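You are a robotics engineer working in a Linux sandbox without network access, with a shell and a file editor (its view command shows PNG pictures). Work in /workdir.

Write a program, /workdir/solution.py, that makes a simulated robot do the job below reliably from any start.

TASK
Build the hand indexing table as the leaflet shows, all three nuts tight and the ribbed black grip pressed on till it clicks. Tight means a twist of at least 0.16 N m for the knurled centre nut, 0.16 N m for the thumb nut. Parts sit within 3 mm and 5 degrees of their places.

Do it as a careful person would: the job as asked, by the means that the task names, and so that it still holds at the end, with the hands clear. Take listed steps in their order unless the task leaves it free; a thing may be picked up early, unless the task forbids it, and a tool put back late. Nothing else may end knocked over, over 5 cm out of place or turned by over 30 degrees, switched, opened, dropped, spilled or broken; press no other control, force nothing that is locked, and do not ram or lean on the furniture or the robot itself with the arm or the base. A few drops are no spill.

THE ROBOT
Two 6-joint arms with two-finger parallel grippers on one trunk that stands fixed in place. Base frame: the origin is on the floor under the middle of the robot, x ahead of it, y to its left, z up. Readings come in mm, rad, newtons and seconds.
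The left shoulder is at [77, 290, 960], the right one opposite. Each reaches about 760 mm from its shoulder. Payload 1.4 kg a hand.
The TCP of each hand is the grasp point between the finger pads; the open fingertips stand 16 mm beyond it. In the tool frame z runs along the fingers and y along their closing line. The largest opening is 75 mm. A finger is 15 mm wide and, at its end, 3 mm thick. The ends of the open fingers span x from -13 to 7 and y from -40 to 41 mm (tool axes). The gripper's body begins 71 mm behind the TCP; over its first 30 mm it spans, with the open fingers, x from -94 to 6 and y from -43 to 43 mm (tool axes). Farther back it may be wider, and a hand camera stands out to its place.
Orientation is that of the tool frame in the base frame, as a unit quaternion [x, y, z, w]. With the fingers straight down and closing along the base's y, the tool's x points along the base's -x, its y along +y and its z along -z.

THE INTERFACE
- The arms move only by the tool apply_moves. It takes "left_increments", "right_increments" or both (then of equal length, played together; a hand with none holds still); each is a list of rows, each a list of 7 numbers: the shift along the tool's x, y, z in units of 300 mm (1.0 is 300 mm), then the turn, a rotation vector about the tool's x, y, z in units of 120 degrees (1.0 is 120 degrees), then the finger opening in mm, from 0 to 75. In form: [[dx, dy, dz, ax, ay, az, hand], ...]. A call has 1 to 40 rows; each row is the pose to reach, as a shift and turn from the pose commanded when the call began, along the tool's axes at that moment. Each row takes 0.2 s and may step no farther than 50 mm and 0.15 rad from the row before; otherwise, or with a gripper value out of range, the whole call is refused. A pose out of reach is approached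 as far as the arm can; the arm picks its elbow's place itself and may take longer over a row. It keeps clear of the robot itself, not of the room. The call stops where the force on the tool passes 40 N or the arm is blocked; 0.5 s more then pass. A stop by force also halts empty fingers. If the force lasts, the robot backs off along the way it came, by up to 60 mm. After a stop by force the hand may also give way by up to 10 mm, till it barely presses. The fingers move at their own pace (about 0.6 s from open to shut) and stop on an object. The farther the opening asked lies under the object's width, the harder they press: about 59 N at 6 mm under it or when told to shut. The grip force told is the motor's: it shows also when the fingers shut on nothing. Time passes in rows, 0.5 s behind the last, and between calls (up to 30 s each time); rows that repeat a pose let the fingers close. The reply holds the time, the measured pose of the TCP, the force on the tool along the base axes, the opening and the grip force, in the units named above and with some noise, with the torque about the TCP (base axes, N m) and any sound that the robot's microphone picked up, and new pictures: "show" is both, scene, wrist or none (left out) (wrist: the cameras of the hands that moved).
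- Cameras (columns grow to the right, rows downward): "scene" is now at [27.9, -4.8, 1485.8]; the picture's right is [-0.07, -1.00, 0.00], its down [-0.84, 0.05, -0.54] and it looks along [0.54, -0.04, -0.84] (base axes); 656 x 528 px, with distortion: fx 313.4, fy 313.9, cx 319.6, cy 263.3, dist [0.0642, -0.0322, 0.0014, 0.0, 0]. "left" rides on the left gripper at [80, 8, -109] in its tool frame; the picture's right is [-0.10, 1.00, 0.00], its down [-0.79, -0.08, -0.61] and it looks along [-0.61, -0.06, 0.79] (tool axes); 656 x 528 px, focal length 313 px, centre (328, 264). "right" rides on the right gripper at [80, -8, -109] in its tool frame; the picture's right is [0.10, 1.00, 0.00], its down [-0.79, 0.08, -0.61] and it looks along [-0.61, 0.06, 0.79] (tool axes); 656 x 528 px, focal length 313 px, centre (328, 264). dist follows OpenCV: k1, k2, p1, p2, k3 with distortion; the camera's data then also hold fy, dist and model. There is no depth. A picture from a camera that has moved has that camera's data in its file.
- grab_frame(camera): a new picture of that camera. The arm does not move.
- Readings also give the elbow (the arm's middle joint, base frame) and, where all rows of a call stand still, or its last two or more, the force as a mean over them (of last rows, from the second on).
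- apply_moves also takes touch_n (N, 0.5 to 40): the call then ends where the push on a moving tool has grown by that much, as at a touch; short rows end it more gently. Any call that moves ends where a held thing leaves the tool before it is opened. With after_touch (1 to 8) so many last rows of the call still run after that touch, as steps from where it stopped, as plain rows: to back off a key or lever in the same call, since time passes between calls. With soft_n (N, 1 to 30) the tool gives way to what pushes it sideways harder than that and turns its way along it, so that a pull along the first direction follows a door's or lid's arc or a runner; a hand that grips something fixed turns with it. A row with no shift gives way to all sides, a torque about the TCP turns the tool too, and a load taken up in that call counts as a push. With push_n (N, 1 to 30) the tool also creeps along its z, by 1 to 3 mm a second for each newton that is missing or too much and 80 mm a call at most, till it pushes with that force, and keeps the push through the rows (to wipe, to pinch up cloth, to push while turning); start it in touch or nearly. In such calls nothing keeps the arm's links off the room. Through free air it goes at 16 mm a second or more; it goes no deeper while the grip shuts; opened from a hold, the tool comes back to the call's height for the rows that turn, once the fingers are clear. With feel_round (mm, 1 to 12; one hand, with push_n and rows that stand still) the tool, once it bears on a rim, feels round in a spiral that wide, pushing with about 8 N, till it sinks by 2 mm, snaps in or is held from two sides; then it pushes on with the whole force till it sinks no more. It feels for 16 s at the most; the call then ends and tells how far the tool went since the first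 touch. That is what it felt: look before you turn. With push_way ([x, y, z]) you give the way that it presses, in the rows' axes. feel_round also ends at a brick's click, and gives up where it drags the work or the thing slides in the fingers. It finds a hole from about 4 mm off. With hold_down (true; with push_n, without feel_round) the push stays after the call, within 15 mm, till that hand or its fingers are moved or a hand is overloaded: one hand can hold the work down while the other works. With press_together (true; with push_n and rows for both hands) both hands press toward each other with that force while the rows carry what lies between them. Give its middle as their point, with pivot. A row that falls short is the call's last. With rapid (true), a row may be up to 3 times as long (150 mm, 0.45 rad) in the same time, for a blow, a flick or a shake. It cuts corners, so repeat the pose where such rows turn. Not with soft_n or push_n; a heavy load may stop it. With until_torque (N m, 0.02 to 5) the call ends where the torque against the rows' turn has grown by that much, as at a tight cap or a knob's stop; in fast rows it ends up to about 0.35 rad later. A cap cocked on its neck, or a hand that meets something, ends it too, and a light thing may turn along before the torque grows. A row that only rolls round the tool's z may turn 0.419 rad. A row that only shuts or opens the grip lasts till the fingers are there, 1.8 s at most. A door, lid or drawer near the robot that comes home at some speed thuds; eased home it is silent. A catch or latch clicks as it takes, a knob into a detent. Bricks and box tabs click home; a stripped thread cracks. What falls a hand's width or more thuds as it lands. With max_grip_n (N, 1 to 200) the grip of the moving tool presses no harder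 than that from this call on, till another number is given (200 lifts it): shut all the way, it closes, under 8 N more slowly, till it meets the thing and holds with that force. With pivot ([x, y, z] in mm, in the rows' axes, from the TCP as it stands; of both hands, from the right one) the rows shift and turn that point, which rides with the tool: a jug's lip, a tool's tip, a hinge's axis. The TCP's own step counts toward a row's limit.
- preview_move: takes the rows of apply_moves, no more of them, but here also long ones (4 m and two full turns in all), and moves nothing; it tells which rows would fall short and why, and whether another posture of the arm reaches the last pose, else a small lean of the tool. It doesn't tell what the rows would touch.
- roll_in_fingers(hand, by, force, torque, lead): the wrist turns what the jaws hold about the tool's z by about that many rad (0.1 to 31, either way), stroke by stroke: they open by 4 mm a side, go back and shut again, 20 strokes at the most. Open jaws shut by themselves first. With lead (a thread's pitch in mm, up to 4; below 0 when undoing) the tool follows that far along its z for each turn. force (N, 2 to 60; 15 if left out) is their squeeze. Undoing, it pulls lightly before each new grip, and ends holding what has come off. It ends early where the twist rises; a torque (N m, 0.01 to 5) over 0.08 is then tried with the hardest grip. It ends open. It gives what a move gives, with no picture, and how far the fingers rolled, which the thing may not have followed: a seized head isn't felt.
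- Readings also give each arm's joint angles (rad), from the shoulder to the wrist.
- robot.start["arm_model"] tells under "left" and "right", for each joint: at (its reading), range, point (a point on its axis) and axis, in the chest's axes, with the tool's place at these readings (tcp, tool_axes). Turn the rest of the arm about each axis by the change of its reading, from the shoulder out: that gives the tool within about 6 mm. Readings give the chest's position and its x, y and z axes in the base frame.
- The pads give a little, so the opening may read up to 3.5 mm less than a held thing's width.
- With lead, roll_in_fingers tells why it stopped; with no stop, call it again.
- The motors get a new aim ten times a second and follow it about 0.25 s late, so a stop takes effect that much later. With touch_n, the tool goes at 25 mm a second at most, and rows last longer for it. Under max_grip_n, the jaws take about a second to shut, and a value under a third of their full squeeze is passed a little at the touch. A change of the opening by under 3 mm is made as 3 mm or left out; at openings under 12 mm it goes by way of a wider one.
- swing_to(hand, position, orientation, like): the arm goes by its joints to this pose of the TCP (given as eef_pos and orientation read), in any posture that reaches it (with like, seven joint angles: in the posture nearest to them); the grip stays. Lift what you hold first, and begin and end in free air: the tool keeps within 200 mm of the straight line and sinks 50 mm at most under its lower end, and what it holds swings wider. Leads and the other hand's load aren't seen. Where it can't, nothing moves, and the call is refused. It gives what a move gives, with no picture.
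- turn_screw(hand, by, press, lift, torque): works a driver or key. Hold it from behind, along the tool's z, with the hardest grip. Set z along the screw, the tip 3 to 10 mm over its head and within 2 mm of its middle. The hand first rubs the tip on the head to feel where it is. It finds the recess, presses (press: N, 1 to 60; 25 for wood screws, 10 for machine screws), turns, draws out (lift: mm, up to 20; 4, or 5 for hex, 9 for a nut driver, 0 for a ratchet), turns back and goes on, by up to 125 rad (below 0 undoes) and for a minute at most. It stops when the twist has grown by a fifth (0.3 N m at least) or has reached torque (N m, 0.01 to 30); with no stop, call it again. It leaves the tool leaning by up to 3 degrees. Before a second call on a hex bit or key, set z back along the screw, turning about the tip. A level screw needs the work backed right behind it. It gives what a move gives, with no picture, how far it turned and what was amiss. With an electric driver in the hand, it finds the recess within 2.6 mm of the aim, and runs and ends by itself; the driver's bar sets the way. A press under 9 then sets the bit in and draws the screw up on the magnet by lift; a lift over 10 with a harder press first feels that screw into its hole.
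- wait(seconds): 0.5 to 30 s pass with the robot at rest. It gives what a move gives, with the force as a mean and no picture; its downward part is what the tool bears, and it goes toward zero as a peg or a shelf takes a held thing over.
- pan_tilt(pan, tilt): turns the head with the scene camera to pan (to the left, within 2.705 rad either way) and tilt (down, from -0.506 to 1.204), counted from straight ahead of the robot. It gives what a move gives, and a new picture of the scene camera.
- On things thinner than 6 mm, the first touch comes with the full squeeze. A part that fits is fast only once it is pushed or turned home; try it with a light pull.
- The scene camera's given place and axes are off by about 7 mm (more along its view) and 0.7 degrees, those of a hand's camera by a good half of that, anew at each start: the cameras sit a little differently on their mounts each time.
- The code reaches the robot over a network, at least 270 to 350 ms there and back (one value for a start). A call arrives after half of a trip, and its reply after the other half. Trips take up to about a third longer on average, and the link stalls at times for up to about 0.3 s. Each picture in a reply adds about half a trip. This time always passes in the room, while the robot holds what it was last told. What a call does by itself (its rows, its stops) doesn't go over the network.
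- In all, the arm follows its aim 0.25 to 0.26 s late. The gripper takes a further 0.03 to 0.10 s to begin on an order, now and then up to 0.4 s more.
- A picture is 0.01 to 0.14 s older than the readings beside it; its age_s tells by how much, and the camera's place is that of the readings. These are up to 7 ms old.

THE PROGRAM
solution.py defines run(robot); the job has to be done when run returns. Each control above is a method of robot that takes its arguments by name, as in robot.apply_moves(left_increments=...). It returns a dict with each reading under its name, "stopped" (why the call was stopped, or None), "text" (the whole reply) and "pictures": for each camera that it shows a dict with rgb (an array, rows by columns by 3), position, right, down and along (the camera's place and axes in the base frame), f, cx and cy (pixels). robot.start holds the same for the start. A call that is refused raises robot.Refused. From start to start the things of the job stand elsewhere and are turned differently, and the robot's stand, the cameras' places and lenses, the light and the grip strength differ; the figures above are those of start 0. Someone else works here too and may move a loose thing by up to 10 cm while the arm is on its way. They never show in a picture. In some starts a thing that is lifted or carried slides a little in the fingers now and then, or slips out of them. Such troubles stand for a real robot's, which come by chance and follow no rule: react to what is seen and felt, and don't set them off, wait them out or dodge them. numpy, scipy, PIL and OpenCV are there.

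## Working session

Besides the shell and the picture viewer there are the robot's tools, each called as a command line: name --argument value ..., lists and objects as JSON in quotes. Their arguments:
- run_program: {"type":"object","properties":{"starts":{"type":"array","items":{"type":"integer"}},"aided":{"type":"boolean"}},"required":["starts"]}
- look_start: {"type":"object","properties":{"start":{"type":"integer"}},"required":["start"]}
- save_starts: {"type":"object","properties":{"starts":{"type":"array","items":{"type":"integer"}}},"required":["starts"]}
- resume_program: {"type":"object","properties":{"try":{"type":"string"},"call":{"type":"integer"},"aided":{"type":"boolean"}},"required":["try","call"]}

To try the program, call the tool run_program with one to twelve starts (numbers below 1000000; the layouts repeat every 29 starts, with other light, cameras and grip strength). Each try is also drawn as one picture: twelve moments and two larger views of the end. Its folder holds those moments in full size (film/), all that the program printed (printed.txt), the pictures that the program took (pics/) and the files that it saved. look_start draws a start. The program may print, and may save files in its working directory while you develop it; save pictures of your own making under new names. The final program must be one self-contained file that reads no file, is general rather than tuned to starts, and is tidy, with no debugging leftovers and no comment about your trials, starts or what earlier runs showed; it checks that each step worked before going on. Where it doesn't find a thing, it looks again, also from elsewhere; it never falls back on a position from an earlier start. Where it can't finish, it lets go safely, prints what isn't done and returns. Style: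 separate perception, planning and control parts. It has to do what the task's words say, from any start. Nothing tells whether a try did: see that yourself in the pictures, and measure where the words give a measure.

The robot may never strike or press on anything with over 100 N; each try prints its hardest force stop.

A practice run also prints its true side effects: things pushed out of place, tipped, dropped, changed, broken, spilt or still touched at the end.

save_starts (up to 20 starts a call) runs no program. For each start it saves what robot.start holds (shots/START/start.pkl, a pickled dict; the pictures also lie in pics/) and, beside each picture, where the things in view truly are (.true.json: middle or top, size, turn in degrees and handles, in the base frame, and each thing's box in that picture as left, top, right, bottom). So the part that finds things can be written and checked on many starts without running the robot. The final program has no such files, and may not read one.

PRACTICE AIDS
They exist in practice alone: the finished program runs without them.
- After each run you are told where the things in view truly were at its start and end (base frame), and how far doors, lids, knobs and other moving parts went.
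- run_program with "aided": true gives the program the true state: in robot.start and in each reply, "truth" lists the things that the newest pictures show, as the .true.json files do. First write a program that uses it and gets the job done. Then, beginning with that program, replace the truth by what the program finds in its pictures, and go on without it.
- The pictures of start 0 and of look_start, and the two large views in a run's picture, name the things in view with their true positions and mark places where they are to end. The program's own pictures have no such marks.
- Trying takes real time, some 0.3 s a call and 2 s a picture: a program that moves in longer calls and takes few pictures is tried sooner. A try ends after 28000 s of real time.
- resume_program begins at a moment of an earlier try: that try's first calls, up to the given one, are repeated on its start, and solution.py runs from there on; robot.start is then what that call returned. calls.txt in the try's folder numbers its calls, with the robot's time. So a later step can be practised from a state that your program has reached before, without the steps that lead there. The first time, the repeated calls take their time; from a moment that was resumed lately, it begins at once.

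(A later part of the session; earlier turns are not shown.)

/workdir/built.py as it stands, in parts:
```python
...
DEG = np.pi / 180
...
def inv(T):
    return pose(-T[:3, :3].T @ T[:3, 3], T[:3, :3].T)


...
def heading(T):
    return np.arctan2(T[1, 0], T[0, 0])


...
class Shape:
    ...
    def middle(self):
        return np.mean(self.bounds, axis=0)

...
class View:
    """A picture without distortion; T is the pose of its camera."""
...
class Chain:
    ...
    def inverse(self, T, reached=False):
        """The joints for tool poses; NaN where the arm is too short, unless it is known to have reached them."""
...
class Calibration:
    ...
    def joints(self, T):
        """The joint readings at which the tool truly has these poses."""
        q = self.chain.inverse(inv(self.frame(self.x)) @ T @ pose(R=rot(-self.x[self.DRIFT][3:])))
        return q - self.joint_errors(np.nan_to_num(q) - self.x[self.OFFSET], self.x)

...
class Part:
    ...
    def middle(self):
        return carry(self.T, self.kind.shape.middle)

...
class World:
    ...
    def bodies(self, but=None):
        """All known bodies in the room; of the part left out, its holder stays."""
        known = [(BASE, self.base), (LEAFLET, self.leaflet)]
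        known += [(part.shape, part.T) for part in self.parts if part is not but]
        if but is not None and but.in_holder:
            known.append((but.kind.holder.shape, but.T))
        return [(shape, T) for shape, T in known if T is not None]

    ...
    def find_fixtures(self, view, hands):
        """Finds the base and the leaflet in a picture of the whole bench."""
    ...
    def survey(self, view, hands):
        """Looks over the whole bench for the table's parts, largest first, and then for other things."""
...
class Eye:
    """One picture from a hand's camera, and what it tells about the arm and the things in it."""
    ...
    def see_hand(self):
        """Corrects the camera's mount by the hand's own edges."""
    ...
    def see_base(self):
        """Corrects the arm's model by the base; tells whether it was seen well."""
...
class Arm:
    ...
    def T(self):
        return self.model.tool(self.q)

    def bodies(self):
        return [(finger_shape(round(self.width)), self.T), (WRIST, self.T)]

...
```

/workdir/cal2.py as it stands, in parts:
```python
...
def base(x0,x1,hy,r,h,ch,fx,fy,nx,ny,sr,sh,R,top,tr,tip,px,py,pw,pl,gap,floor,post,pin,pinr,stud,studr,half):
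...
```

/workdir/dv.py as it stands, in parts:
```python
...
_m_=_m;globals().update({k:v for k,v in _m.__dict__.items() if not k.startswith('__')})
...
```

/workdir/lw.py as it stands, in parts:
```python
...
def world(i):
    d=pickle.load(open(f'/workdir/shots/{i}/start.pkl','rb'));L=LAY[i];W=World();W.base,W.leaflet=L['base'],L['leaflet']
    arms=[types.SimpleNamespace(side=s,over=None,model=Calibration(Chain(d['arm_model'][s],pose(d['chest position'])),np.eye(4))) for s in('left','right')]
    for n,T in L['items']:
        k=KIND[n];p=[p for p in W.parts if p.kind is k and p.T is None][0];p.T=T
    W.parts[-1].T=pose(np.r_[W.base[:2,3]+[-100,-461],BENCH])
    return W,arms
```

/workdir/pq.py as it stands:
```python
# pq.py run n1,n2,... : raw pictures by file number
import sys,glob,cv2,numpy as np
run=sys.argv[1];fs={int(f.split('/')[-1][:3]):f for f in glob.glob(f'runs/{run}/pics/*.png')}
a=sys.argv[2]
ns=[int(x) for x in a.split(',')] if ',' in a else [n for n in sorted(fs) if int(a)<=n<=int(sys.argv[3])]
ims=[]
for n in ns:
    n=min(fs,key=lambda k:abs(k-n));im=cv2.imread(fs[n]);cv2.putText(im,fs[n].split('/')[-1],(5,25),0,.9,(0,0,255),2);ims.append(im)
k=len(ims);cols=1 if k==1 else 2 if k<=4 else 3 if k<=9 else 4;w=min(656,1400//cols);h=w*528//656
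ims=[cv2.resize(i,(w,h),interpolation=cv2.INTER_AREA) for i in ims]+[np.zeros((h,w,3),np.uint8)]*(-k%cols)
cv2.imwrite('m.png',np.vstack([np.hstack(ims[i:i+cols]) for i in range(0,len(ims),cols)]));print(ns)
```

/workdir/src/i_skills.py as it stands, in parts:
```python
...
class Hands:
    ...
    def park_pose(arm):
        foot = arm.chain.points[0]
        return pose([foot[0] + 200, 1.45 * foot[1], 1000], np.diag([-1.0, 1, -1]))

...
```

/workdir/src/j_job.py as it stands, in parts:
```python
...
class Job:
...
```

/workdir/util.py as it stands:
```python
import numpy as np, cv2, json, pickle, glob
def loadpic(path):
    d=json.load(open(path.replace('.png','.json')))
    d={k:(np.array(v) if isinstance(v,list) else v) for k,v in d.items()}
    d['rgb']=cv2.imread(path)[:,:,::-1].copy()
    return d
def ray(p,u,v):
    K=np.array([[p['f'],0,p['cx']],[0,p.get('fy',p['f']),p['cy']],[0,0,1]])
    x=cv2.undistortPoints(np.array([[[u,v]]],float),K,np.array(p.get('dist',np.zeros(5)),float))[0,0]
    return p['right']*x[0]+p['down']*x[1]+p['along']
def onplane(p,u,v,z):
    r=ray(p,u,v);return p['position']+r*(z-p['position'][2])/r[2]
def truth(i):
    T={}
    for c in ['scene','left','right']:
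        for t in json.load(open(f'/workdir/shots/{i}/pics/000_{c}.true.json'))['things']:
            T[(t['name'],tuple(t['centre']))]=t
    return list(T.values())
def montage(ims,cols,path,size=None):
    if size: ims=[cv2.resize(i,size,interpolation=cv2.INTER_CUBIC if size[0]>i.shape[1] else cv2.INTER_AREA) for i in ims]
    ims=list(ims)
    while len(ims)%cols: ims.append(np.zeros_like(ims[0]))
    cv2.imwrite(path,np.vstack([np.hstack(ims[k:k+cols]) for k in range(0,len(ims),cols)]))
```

```bash
cd /workdir && ls runs/045_start169/pics | grep png | sort -n | tr '\n' ' ' | cut -c1-6000; echo; cat runs/045_start169/pics/$(ls runs/045_start169/pics | grep json | sed -n 100p); grep -c grab_frame runs/045_start169/calls.txt
```

```text
000_left.png 000_right.png 000_scene.png 003_scene.png 006_left.png 008_left.png 011_left.png 013_left.png 016_left.png 021_right.png 023_right.png 026_right.png 028_right.png 031_right.png 033_right.png 037_right.png 040_right.png 043_right.png 045_right.png 050_left.png 053_left.png 055_left.png 058_left.png 060_left.png 063_scene.png 066_right.png 068_right.png 071_right.png 075_left.png 078_left.png 082_left.png 085_left.png 087_left.png 089_left.png 093_left.png 095_left.png 097_left.png 101_left.png 108_left.png 112_left.png 115_left.png 117_left.png 122_left.png 125_left.png 127_left.png 129_left.png 136_left.png 140_left.png 144_right.png 146_right.png 153_right.png 155_right.png 157_right.png 159_right.png 163_right.png 165_right.png 168_right.png 172_right.png 176_left.png 178_left.png 185_left.png 187_left.png 192_left.png 196_right.png 198_right.png 204_right.png 206_right.png 209_right.png 211_right.png 213_right.png 215_right.png 217_right.png 219_right.png 222_right.png 224_right.png 226_right.png 228_right.png 230_right.png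 232_right.png 240_right.png 242_right.png 244_right.png 247_right.png 249_right.png 254_right.png 256_right.png 258_right.png 261_right.png 263_right.png 265_right.png 267_right.png 269_right.png 271_right.png 273_right.png 276_right.png 279_right.png 281_right.png 283_right.png 285_right.png 287_right.png 289_right.png 291_right.png 293_right.png 296_right.png 298_right.png 300_right.png 303_right.png 305_right.png 307_right.png 309_right.png 311_right.png 313_right.png 316_right.png 318_right.png 320_right.png 322_right.png 324_right.png 326_right.png 329_right.png 331_right.png 333_right.png 336_right.png 338_right.png 340_right.png 342_right.png 344_right.png 346_right.png 348_right.png 350_right.png 352_right.png 354_right.png 356_right.png 359_right.png 361_right.png 363_right.png 365_right.png 367_right.png 369_right.png 371_right.png 373_right.png 375_right.png 378_right.png 381_right.png 383_right.png 385_right.png 387_right.png 389_right.png 391_right.png 393_right.png 395_right.png 398_right.png 400_right.png 402_right.png 405_right.png 407_right.png 409_right.png 411_right.png 413_right.png 415_right.png 417_right.png 419_right.png 421_right.png 424_right.png 426_right.png 428_right.png 431_right.png 433_right.png 435_right.png 437_right.png 439_right.png 441_right.png 443_right.png 445_right.png 447_right.png 449_right.png 451_right.png 453_right.png 455_right.png 458_right.png 460_right.png 463_right.png 465_right.png 467_right.png 469_right.png 471_right.png 473_right.png 475_right.png 477_right.png 479_right.png 481_right.png 485_right.png 487_right.png 489_right.png 491_right.png 493_right.png 495_right.png 497_right.png 499_right.png 501_right.png 504_right.png 506_right.png 508_right.png 510_right.png 512_right.png 515_right.png 517_right.png 519_right.png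 521_right.png 523_right.png 525_right.png 527_right.png 529_right.png 531_right.png 533_right.png 535_right.png 537_right.png 539_right.png 541_right.png 545_right.png 547_right.png 554_right.png 556_right.png 558_right.png 561_right.png 563_right.png 571_right.png 573_right.png 575_right.png 581_right.png 583_right.png 585_right.png 587_right.png 589_right.png 592_right.png 595_right.png 602_right.png 604_right.png 606_right.png 608_right.png 610_right.png 616_right.png 618_right.png 620_right.png 622_right.png 624_right.png 626_right.png 628_right.png 630_right.png 632_right.png 634_right.png 636_right.png 638_right.png 640_right.png 642_right.png 644_right.png 646_right.png 648_right.png 651_right.png 654_right.png 656_right.png 658_right.png 660_right.png 662_right.png 664_right.png 666_right.png 668_right.png 670_right.png 672_right.png 674_right.png 677_right.png 679_right.png 681_right.png 683_right.png 685_right.png 687_right.png 689_right.png 691_right.png 694_right.png 696_right.png 698_right.png 700_right.png 702_right.png 704_right.png 706_right.png 708_right.png 710_right.png 712_right.png 714_right.png 716_right.png 719_right.png 721_right.png 723_right.png 725_right.png 727_right.png 729_right.png 731_right.png 733_right.png 736_right.png 739_right.png 741_right.png 743_right.png 745_right.png 747_right.png 749_right.png 751_right.png 753_right.png 755_right.png 757_right.png 759_right.png 761_right.png 763_right.png 767_right.png 770_left.png 773_left.png 779_left.png 781_left.png 783_left.png 785_left.png 787_left.png 791_left.png 794_right.png 796_right.png 802_right.png 804_right.png 806_right.png 808_right.png 810_right.png 812_right.png 814_right.png 817_right.png 820_right.png 826_right.png 828_right.png 830_right.png 832_right.png 834_right.png 840_right.png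 842_right.png 844_right.png 846_right.png 848_right.png 850_right.png 852_right.png 854_right.png 857_right.png 859_right.png 861_right.png 863_right.png 865_right.png 867_right.png 869_right.png 871_right.png 873_right.png 875_right.png 877_right.png 879_right.png 881_right.png 883_right.png 885_right.png 887_right.png 889_right.png 891_right.png 893_right.png 895_right.png 897_right.png 899_right.png 902_right.png 904_right.png 906_right.png 909_right.png 911_right.png 913_right.png 915_right.png 917_right.png 919_right.png 921_right.png 923_right.png 925_right.png 927_right.png 929_right.png 931_right.png 933_right.png 935_right.png 937_right.png 939_right.png 941_right.png 943_right.png 945_right.png 947_right.png 950_right.png 952_right.png 954_right.png 956_right.png 958_right.png 960_right.png 963_right.png 965_right.png 967_right.png 969_right.png 971_right.png 973_right.png 975_right.png 977_right.png 979_right.png 981_right.png 983_right.png 985_right.png 987_right.png 990_right.png 992_right.png 999_right.png 1001_right.png 1003_right.png 1006_right.png 1008_right.png 1016_right.png 1018_right.png 1020_right.png 1024_right.png 1026_right.png 1028_right.png 1030_right.png 1032_right.png 1034_right.png 1036_right.png 1039_right.png 1043_right.png 1046_left.png 1048_left.png 1054_left.png 1056_lef

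{"position": [393.2, -37.1, 880.3], "right": [-0.8382, 0.0002, -0.5453], "down": [-0.3866, 0.7051, 0.5945], "along": [0.3845, 0.7092, -0.5909], "f": 313.4, "cx": 328.0, "cy": 264.0, "age_s": 0.024}607
```

```bash
cd /workdir && sed -i "s/int(f.split('\/')\[-1\]\[:3\])/int(f.split('\/')[-1].split('_')[0])/" pq.py && python3 pq.py 045_start169 21,23,26,28,31,155,159,165,204,209,226,261
```

```text
[21, 23, 26, 28, 31, 155, 159, 165, 204, 209, 226, 261]
```

View /workdir/m.png

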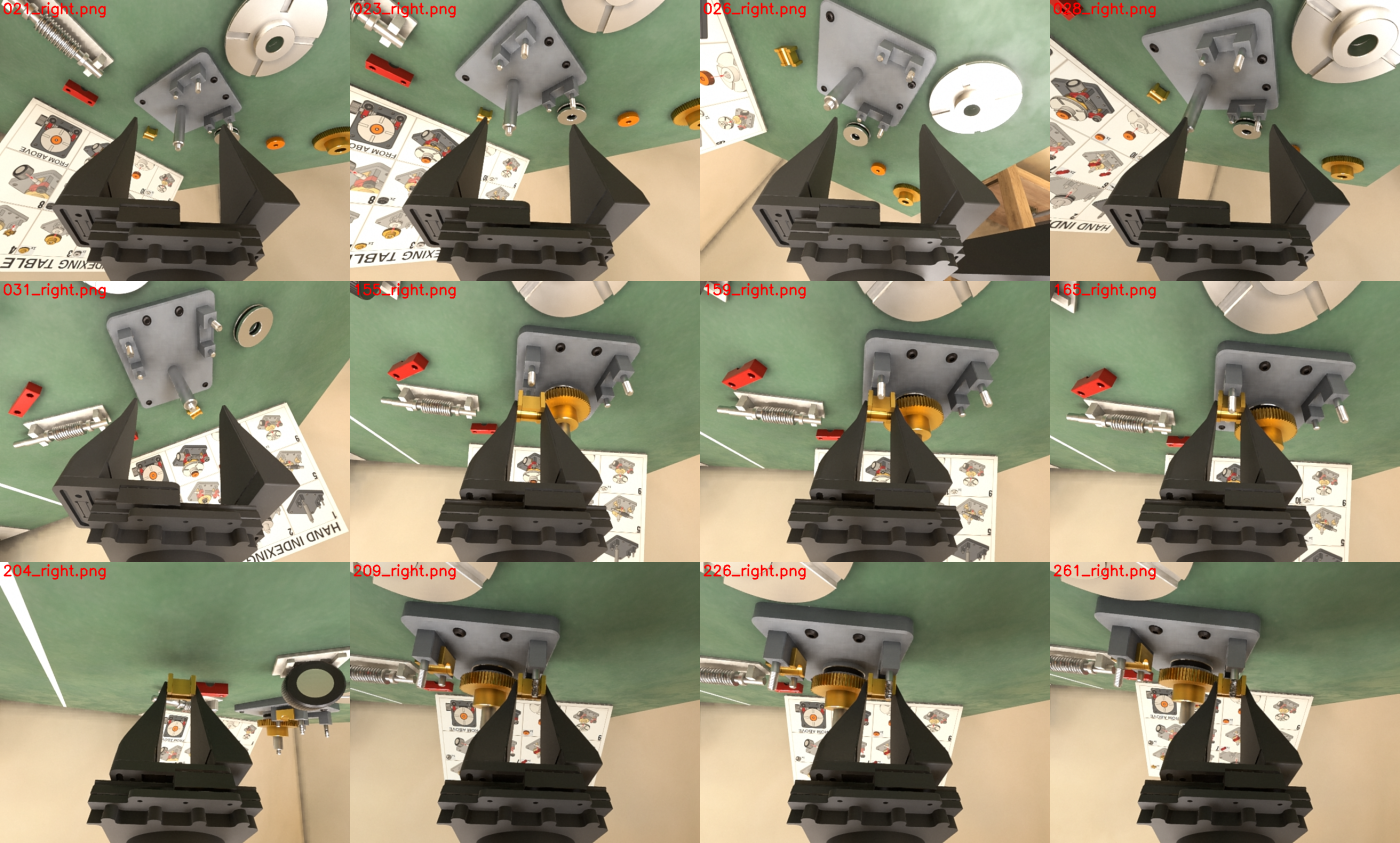

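```bash
cd /workdir && ls runs/045_start169/pics | grep png | sort -n | awk -F_ '$1>1040' | tr '\n' ' ' | sed 's/.png//g;s/_left/L/g;s/_right/R/g' | cut -c1-3000; echo; python3 pq.py 045_start169 826,832,844,900,990,1003,1024,1036,1043,1056,1066,1080
```

```text
1043R 1046L 1048L 1054L 1056L 1059L 1061L 1063L 1065L 1068L 1072L 1074L 1076L 1080L 1082L 1084L 1086L 1094L 1096L 1098L 1174L 1176L 1178L 1183L 1185L 1187L 1189L 1197L 1199L 1201L 1267L 1270R 1272R 1277R 1279R 1281R 1283R 1285R 1287R 1289R 1291R 1292R 1294R 1296R 1298R 1306R 1310L 1312L 1314L 1316L 1318L 1320L 1323L 1325L 1327L 1329L 1335L 1336L 1338L 1340L 1342L 1347L 1349L 1351L 1353L 1355L 1356L 1358L 1360L 1362L 1370L 1372L 1374L 1376L 1378L 1380L 1382L 1384L 1387L 1389L 1391L 1397L 1398L 1400L 1402L 1404L 1409L 1411L 1413L 1415L 1417L 1419L 1421L 1422L 1424L 1426L 1428L 1436L 1438L 1440L 1442L 1444L 1446L 1448L 1450L 1452L 1456R 1458R 1463R 1464R 1466R 1468R 1470R 1478R 1481L 1483L 1485L 1487L 1489L 1491L 1493L 1495L 1497L 1499L 1503L 1504L 1506L 1508L 1510L 1515L 1517L 1519L 1522L 1524L 1525L 1527L 1529L 1531L 1536L 1538L 1540L 1542L 1544L 1545L 1547L 1549L 1551L 1559L 1561L 1563L 1565L 1567L 1569L 1571L 1573L 1575L 1578R 1580R 1585R 1586R 1588R 1590R 1592R 1601R 1604L 1606L 1608L 1613L 1615L 1617L 1619L 1623L 1627L 1629L 1631L 1633L 1637L 1639L 1641L 1643L 1645L 1653L 1655L 1657L 1726L 1728L 

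[826, 832, 844, 900, 990, 1003, 1024, 1036, 1043, 1056, 1066, 1080]
```

View /workdir/m.png

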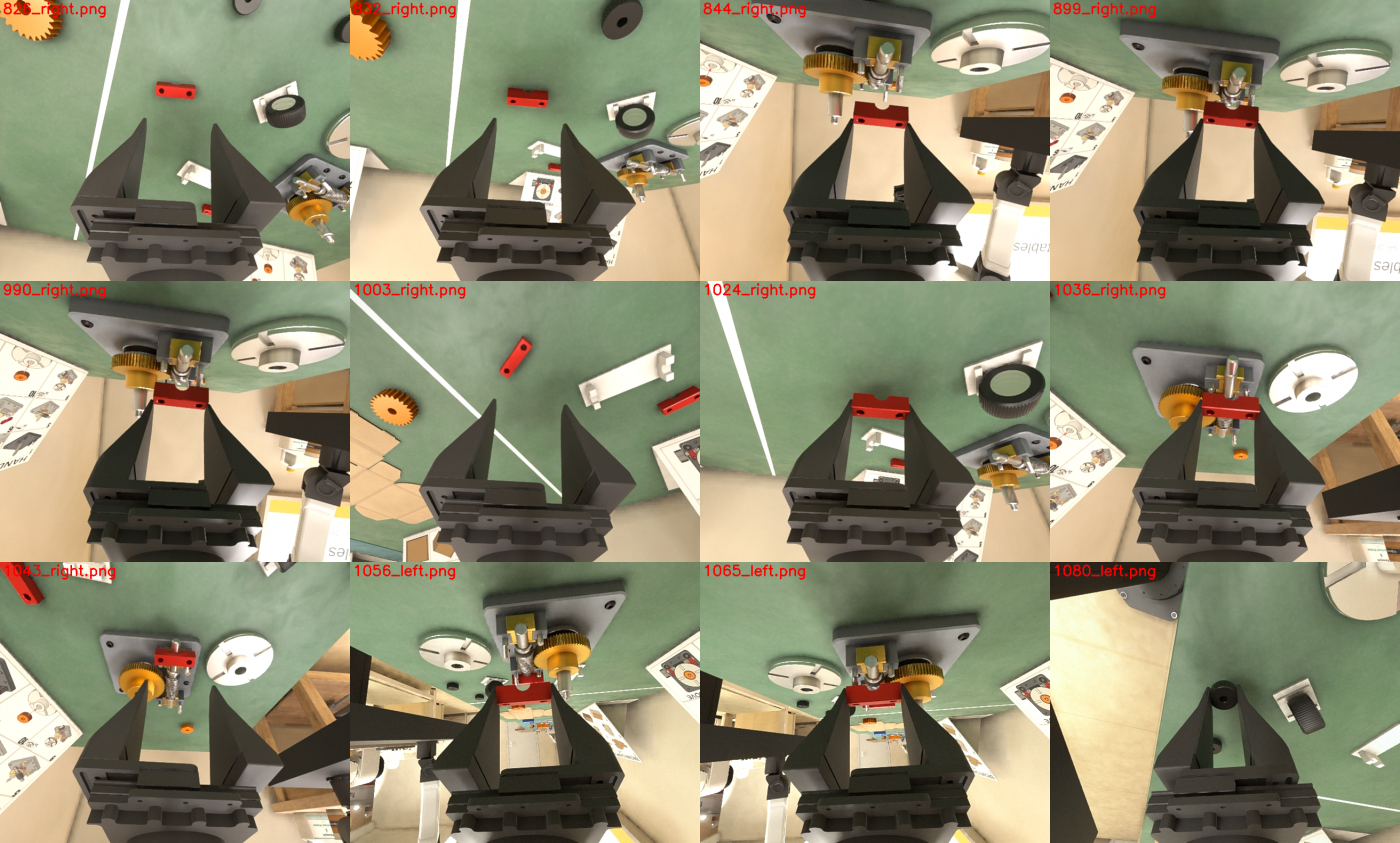

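save_starts --starts '[169]'

```text
shots/169: start.pkl, pics/000_scene.true.json, pics/000_right.true.json, pics/000_left.true.json
```

```bash
cd /workdir && cat dv.py; sed -n 60,140p dbg.py; cat x_stop.py; cat mk.sh; cat runs/045_start169/pics/003_scene.json
```

```text
# offline: the program with its dev tools, and snapshots of tries
import glob,sys,pickle,json,time,types,os
os.makedirs('/tmp/dv',exist_ok=True);_cwd=os.getcwd();os.chdir('/tmp/dv')
_src=''.join(open(f).read() for f in sorted(glob.glob('/workdir/src/*.py')))+open('/workdir/dbg.py').read()
open('/workdir/built.py','w').write(_src)
_m=types.ModuleType('solution');sys.modules['solution']=_m;_m.RESUME=None
exec(compile(_src,'/workdir/built.py','exec'),_m.__dict__);os.chdir(_cwd)
_m_=_m;globals().update({k:v for k,v in _m.__dict__.items() if not k.startswith('__')})
sys.path.insert(0,'/workdir');import util
from util import montage
def snap(run,n=None):
    ns=sorted(int(f.split('snap')[-1][:-4]) for f in glob.glob(f'/workdir/runs/{run}/snap*.pkl'))
    k=max(x for x in ns if n is None or x<=n);return restore(f'/workdir/runs/{run}/snap{k}.pkl',None)[0]
def fits(run): return pickle.load(open(f'/workdir/runs/{run}/dbg.pkl','rb'))
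nm={id(PLATFORM):'platf',id(WRIST):'wrist',**_m._name}
def why(P,T,op):
    r=[]
    for n,sh,m in(('fing',finger_shape(round(op)),0),('wrist',WRIST,6)):
        r.append((round(float(carry(T,sh.corners)[:,2].min()-BENCH-m),1),n,'bench'))
        for o,w in P.bodies: r.append((round(float(gap(sh,T,o,w,25)-m),1),n,nm.get(id(o))))
    return min(r,key=lambda e:e[0])
_pc={}
def picfiles(run):
    if run not in _pc:
        d=f'/workdir/runs/{run}';F,R=fits(run);js={}
        for j in sorted(glob.glob(d+'/pics/*.json')):
            if 'true' not in j: js[tuple(np.round(json.load(open(j))['position'],1))]=j[:-5]+'.png'
        calls=[(n,r) for n,k,r in R if n!='preview_move'];n0=int(open(d+'/calls.txt').read().split('\n')[-2].split()[0])-len(calls)
        _pc[run]={n0+k+1:(c,js[tuple(np.round(p['position'],1))],r) for k,(n,r) in enumerate(calls) for c,p in r['pictures'].items()}
    return _pc[run]
def eye_at(J,run,n):
    side,f,_=picfiles(run)[n];arm=J.hands.arms[side=='right']
    F,R=fits(run);arm.width=[x for x in F if x['n']==n][0]['width']
    v=View(util.loadpic(f));arm.q=arm.chain.inverse(v.T@inv(arm.model.nominal_mount));e=Eye(arm,v,J.world);e.see_base();return e
    P(open(f'snap{_N[0]}.pkl','wb')).dump((J,_N[0],more));log('snapshot',tag)
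def restore(path,robot):
    class U(_pk.Unpickler):
        def persistent_load(s,p):
            if p[0]=='r': return robot
            if p[0]=='c': return globals()[p[1]]
            k=[k for k in KINDS if k.name==p[1]][0];return k if p[0]=='k' else k.rests[p[2]] if p[0]=='s' else None if p[0]=='g' else k.holder.shape
    J,_N[0],more=U(open(path,'rb')).load()
    return (J,*more)
def finish():
    _pk.dump((_FITS,_REP),open('dbg.pkl','wb'))
def state(arm,seated,tag):
    log(tag,'pos',(arm.T-seated)[:3,3],'tilt',rotvec(arm.T[:3,:3]@seated[:3,:3].T)/DEG,'F',arm.reply[arm.side+'_wrist_force'],'w',arm.width)
_settle=Arm.settle
def _s(self,T,opening=None):
    _settle(self,T,opening);q=self.model.joints(T)
    a=self.chain.torques(self.q,self.point,-Z)/STIFFNESS/FRICTION
    log('  settle',self.side[0],'err',(self.T-T)[:3,3].round(1),'extra weight %.2f'%(a@((self.q-q)/FRICTION)/(a@a)),'w',self.width)
Arm.settle=_s

SETBACKS=(Trouble,)
_run=run
def run(robot):
    robot=_Spy(robot)
    try:
        if RESUME:
            J,=restore(RESUME,robot);Job.__init__=lambda self,r:self.__dict__.update(J.__dict__)
        _run(robot)
    except Exception:
        import traceback;print(traceback.format_exc()[-500:]);log(traceback.format_exc()[-700:])
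    finish()
_ready=Job.get_ready
def _r(self):
    if not RESUME: _ready(self);snapshot(self,'ready')
Job.get_ready=_r
_stand=Job.stand_by
Job.stand_by=lambda self: None if RESUME else _stand(self)

def _build(self):
    with suppress(Trouble):
        self.persist("making ready", self.prepare)
    for kind in STEPS[:STOP]:
        self.persist(kind.name, lambda: self.advance(kind))
Job.build=_build
STOP=3
#!/bin/bash
# mk.sh [try snapshot]
cd /workdir; cat src/*.py dbg.py $X > solution.py
if [ -n "$1" ]; then echo "RESUME='/workdir/runs/$1/snap$2.pkl'" >> solution.py; else echo "RESUME=None" >> solution.py; fi
python3 -m py_compile solution.py && echo built
{"position": [28.0, 3.7, 1486.0], "right": [0.0502, -0.9987, 0.0], "down": [-0.8402, -0.0422, -0.5407], "along": [0.54, 0.0271, -0.8412], "f": 284.8, "cx": 319.6, "cy": 263.3, "fy": 285.2, "dist": [0.0642, -0.0322, 0.0014, 0.0, 0], "model": "radial", "age_s": 0.041}
```

```bash
cd /workdir && export OMP_NUM_THREADS=1 OPENBLAS_NUM_THREADS=1 && grep -n "def loadpic" -A8 util.py; cat > t43.py <<'E'
# replay a clean try's calibration
from dv import *
import util
run=sys.argv[1];st=int(run.split('start')[1])
S=pickle.load(open(f'shots/{st}/start.pkl','rb'))
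R=types.SimpleNamespace(start=S);J=Job(R)
P=lambda n:glob.glob(f'runs/{run}/pics/{n:03d}_*.png')[0]
for arm in J.hands.arms:
    e=Eye(arm,View(S['pictures'][arm.side]),J.world);print(arm.side,e.see_hand(),arm.model.x[:6]*[1,1,1,57,57,57])
    arm.q=arm.model.joints(J.hands.park_pose(arm))
v=View(util.loadpic(P(3)));hands=[b for a in J.hands.arms for b in a.bodies()]
print(J.world.find_fixtures(v,hands),J.world.base[:3,3],heading(J.world.base)/DEG);J.world.survey(v,hands)
for p in J.world.parts: print(p.kind.name,None if p.T is None else p.middle.round(0))
os.chdir('/tmp/dv');[os.remove(f) for f in glob.glob('o*.jpg')]
P=lambda n:glob.glob(f'/workdir/runs/{run}/pics/{n:03d}_*.png')[0]
for n in map(int,sys.argv[2].split(',')):
    f=P(n);arm=J.hands.arms['right' in f];v=View(util.loadpic(f));arm.q=arm.chain.inverse(v.T@inv(arm.model.nominal_mount),reached=True);arm.width=75
    _m_._N[0]=n;e=Eye(arm,v,J.world);ok=e.see_base();a=_m_._FITS[-1]['support'];h=e.see_hand()
    x=arm.model.x;print(n,arm.side,ok,'%.2f'%a,h,'%.2f'%_m_._FITS[-1]['support'],'mount',x[:6]*[1,1,1,57,57,57],'off',x[6:12]*57,'foot',x[18:24]*[1,1,1,57,57,57])
E
python3 t43.py 045_start169 6,8,11,13,16,21,23,26,28,31
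```

```text
2:def loadpic(path):
3-    d=json.load(open(path.replace('.png','.json')))
4-    d={k:(np.array(v) if isinstance(v,list) else v) for k,v in d.items()}
5-    d['rgb']=cv2.imread(path)[:,:,::-1].copy()
6-    return d
7-def ray(p,u,v):
8-    K=np.array([[p['f'],0,p['cx']],[0,p.get('fy',p['f']),p['cy']],[0,0,1]])
9-    x=cv2.undistortPoints(np.array([[[u,v]]],float),K,np.array(p.get('dist',np.zeros(5)),float))[0,0]
10-    return p['right']*x[0]+p['down']*x[1]+p['along']
left True [ 0.72 -2.32 -2.08  0.08  0.23  0.17]
right True [-3.58 -0.81 -1.52 -0.12 -0.04  0.2 ]
True [507.49 112.52 740.  ] -0.3334091042591573
thrust bearing [483. 229. 748.]
worm wheel [322. 352. 755.]
half shell [ 514. -200.  748.]
half shell [610. 138. 748.]
worm shaft [547. -69. 760.]
saddle clamp [628.  -2. 748.]
saddle clamp [490. -75. 748.]
thumb nut [293. -47. 747.]
thumb nut [ 314. -153.  747.]
hand grip [382. -51. 764.]
face plate [370.  88. 753.]
centre nut [414. 305. 747.]
sample gear [ 408. -345.  749.]Traceback (most recent call last):
  File "/workdir/t43.py", line 18, in <module>
    _m_._N[0]=n;e=Eye(arm,v,J.world);ok=e.see_base();a=_m_._FITS[-1]['support'];h=e.see_hand()
    ^^^
NameError: name '_m_' is not defined
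```

```bash
cd /workdir && export OMP_NUM_THREADS=1 OPENBLAS_NUM_THREADS=1 && sed -i 's/^import util$/import util,dv;_m_=sys.modules["solution"]/' t43.py && python3 t43.py 045_start169 6,8,11,13,16,21,23,26,28,31 | tail -10
```

```text
6 left True 0.59 True 0.59 mount [ 0.69 -2.36 -2.12  0.08  0.25  0.19] off [ 0.23  0.1   0.07  1.01 -0.65 -1.22] foot [10.15 -2.52  0.44 -0.02  0.13 -0.41]
8 left True 0.61 True 0.61 mount [ 0.66 -2.4  -2.13  0.06  0.27  0.2 ] off [ 0.07  0.09  0.02  1.07 -1.3  -1.77] foot [ 8.6  -5.93  0.09  0.5  -0.1  -0.11]
11 left True 0.58 True 0.58 mount [ 0.62 -2.41 -2.14  0.07  0.28  0.21] off [ 0.06  0.12  0.13  1.18 -1.23 -1.81] foot [ 9.5  -6.49 -0.8   0.3  -0.26 -0.15]
13 left True 0.60 True 0.60 mount [ 0.63 -2.43 -2.15  0.06  0.28  0.22] off [ 0.02  0.13  0.18  1.13 -1.12 -1.86] foot [ 9.25 -7.   -0.64  0.18 -0.24 -0.1 ]
16 left True 0.53 True 0.53 mount [ 0.63 -2.44 -2.16  0.06  0.28  0.21] off [ 0.09  0.3   0.3   1.13 -1.27 -1.66] foot [10.36 -5.74 -0.72  0.28 -0.54 -0.15]
21 right True 0.04 True 0.04 mount [-3.69 -0.89 -1.55 -0.15 -0.    0.21] off [-0.16  0.6   0.54  5.14  1.34 -3.34] foot [18.17 -3.57  0.23 -0.57  0.29 -0.29]
23 right True 0.52 True 0.52 mount [-3.74 -0.96 -1.57 -0.18  0.01  0.22] off [-0.2   0.52  0.52  5.39  1.66 -3.41] foot [17.51 -4.75  0.63 -0.54  0.21 -0.36]
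26 right True 0.57 True 0.57 mount [-3.75 -0.99 -1.57 -0.2   0.01  0.22] off [-0.34  0.5   0.51  5.48  1.29 -3.7 ] foot [15.57 -2.32  0.61 -0.69  0.09 -0.61]
28 right True 0.53 True 0.53 mount [-3.75 -1.04 -1.58 -0.21  0.01  0.23] off [ 0.03  0.41 -0.08  6.11  1.31 -2.71] foot [22.62 -8.45 -1.98 -1.   -0.12  0.06]
31 right False 0.33 True 0.33 mount [-3.76 -1.04 -1.57 -0.21  0.01  0.22] off [ 0.03  0.41 -0.08  6.11  1.31 -2.69] foot [22.69 -8.5  -1.98 -1.01 -0.12  0.07]
```

```bash
cd /workdir && export OMP_NUM_THREADS=1 OPENBLAS_NUM_THREADS=1 && python3 t43.py 045_start169 21,23,26,28,31,33,37,40,43,45,66,68,71 | tail -13; python3 - <<'E'
import glob,cv2,numpy as np
fs=sorted(glob.glob('/tmp/dv/o*base.jpg'))[:12];ims=[cv2.resize(cv2.imread(f),(350,350)) for f in fs];ims+=[ims[0]*0]*(-len(ims)%4)
cv2.imwrite('/workdir/m.png',np.vstack([np.hstack(ims[i:i+4]) for i in range(0,len(ims),4)]))
E
```

```text
21 right True 0.04 True 0.04 mount [-3.69 -0.89 -1.55 -0.15 -0.    0.21] off [-0.16  0.6   0.54  5.14  1.34 -3.34] foot [18.17 -3.57  0.23 -0.57  0.29 -0.29]
23 right True 0.52 True 0.52 mount [-3.74 -0.96 -1.57 -0.18  0.01  0.22] off [-0.2   0.52  0.52  5.39  1.66 -3.41] foot [17.51 -4.75  0.63 -0.54  0.21 -0.36]
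26 right True 0.57 True 0.57 mount [-3.75 -0.99 -1.57 -0.2   0.01  0.22] off [-0.34  0.5   0.51  5.48  1.29 -3.7 ] foot [15.57 -2.32  0.61 -0.69  0.09 -0.61]
28 right True 0.53 True 0.53 mount [-3.75 -1.04 -1.58 -0.21  0.01  0.23] off [ 0.03  0.41 -0.08  6.11  1.31 -2.71] foot [22.62 -8.45 -1.98 -1.   -0.12  0.06]
31 right False 0.33 True 0.33 mount [-3.76 -1.04 -1.57 -0.21  0.01  0.22] off [ 0.03  0.41 -0.08  6.11  1.31 -2.69] foot [22.69 -8.5  -1.98 -1.01 -0.12  0.07]
33 right True 0.52 True 0.52 mount [-3.78 -1.04 -1.58 -0.21  0.01  0.23] off [-0.09  0.65 -0.58  6.31  1.34 -3.26] foot [17.72 -6.16 -2.09 -0.86  0.1  -0.34]
37 right False 0.52 True 0.52 mount [-3.77 -1.03 -1.57 -0.21  0.    0.23] off [-0.09  0.65 -0.58  6.31  1.34 -3.26] foot [17.73 -6.18 -2.1  -0.86  0.1  -0.34]
40 right True 0.72 True 0.72 mount [-3.76 -1.04 -1.59 -0.21 -0.01  0.22] off [-0.    1.15 -0.49  6.39  0.6  -2.85] foot [19.79 -6.63 -2.13 -1.   -0.89 -0.38]
43 right False 0.89 True 0.89 mount [-3.76 -1.04 -1.58 -0.21 -0.01  0.22] off [-0.    1.15 -0.49  6.39  0.6  -2.85] foot [19.78 -6.63 -2.13 -1.   -0.89 -0.38]
45 right False 0.03 True 0.03 mount [-3.76 -1.03 -1.58 -0.21 -0.01  0.22] off [-0.    1.15 -0.49  6.38  0.59 -2.85] foot [19.75 -6.63 -2.13 -1.   -0.89 -0.38]
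66 right True 0.62 True 0.62 mount [-3.76 -1.05 -1.6  -0.22 -0.    0.22] off [ 0.11  1.33 -0.58  6.51  0.79 -2.75] foot [20.58 -6.82 -3.88 -0.67 -1.01 -0.34]
68 right True 0.60 True 0.60 mount [-3.77 -1.04 -1.6  -0.21 -0.01  0.22] off [ 0.05  1.27 -0.88  6.94  0.81 -2.68] foot [21.17 -7.05 -6.   -0.65 -1.04 -0.21]
71 right False 0.60 True 0.60 mount [-3.77 -1.04 -1.6  -0.21 -0.01  0.22] off [ 0.05  1.27 -0.88  6.94  0.81 -2.68] foot [21.17 -7.05 -6.   -0.65 -1.04 -0.21]
```

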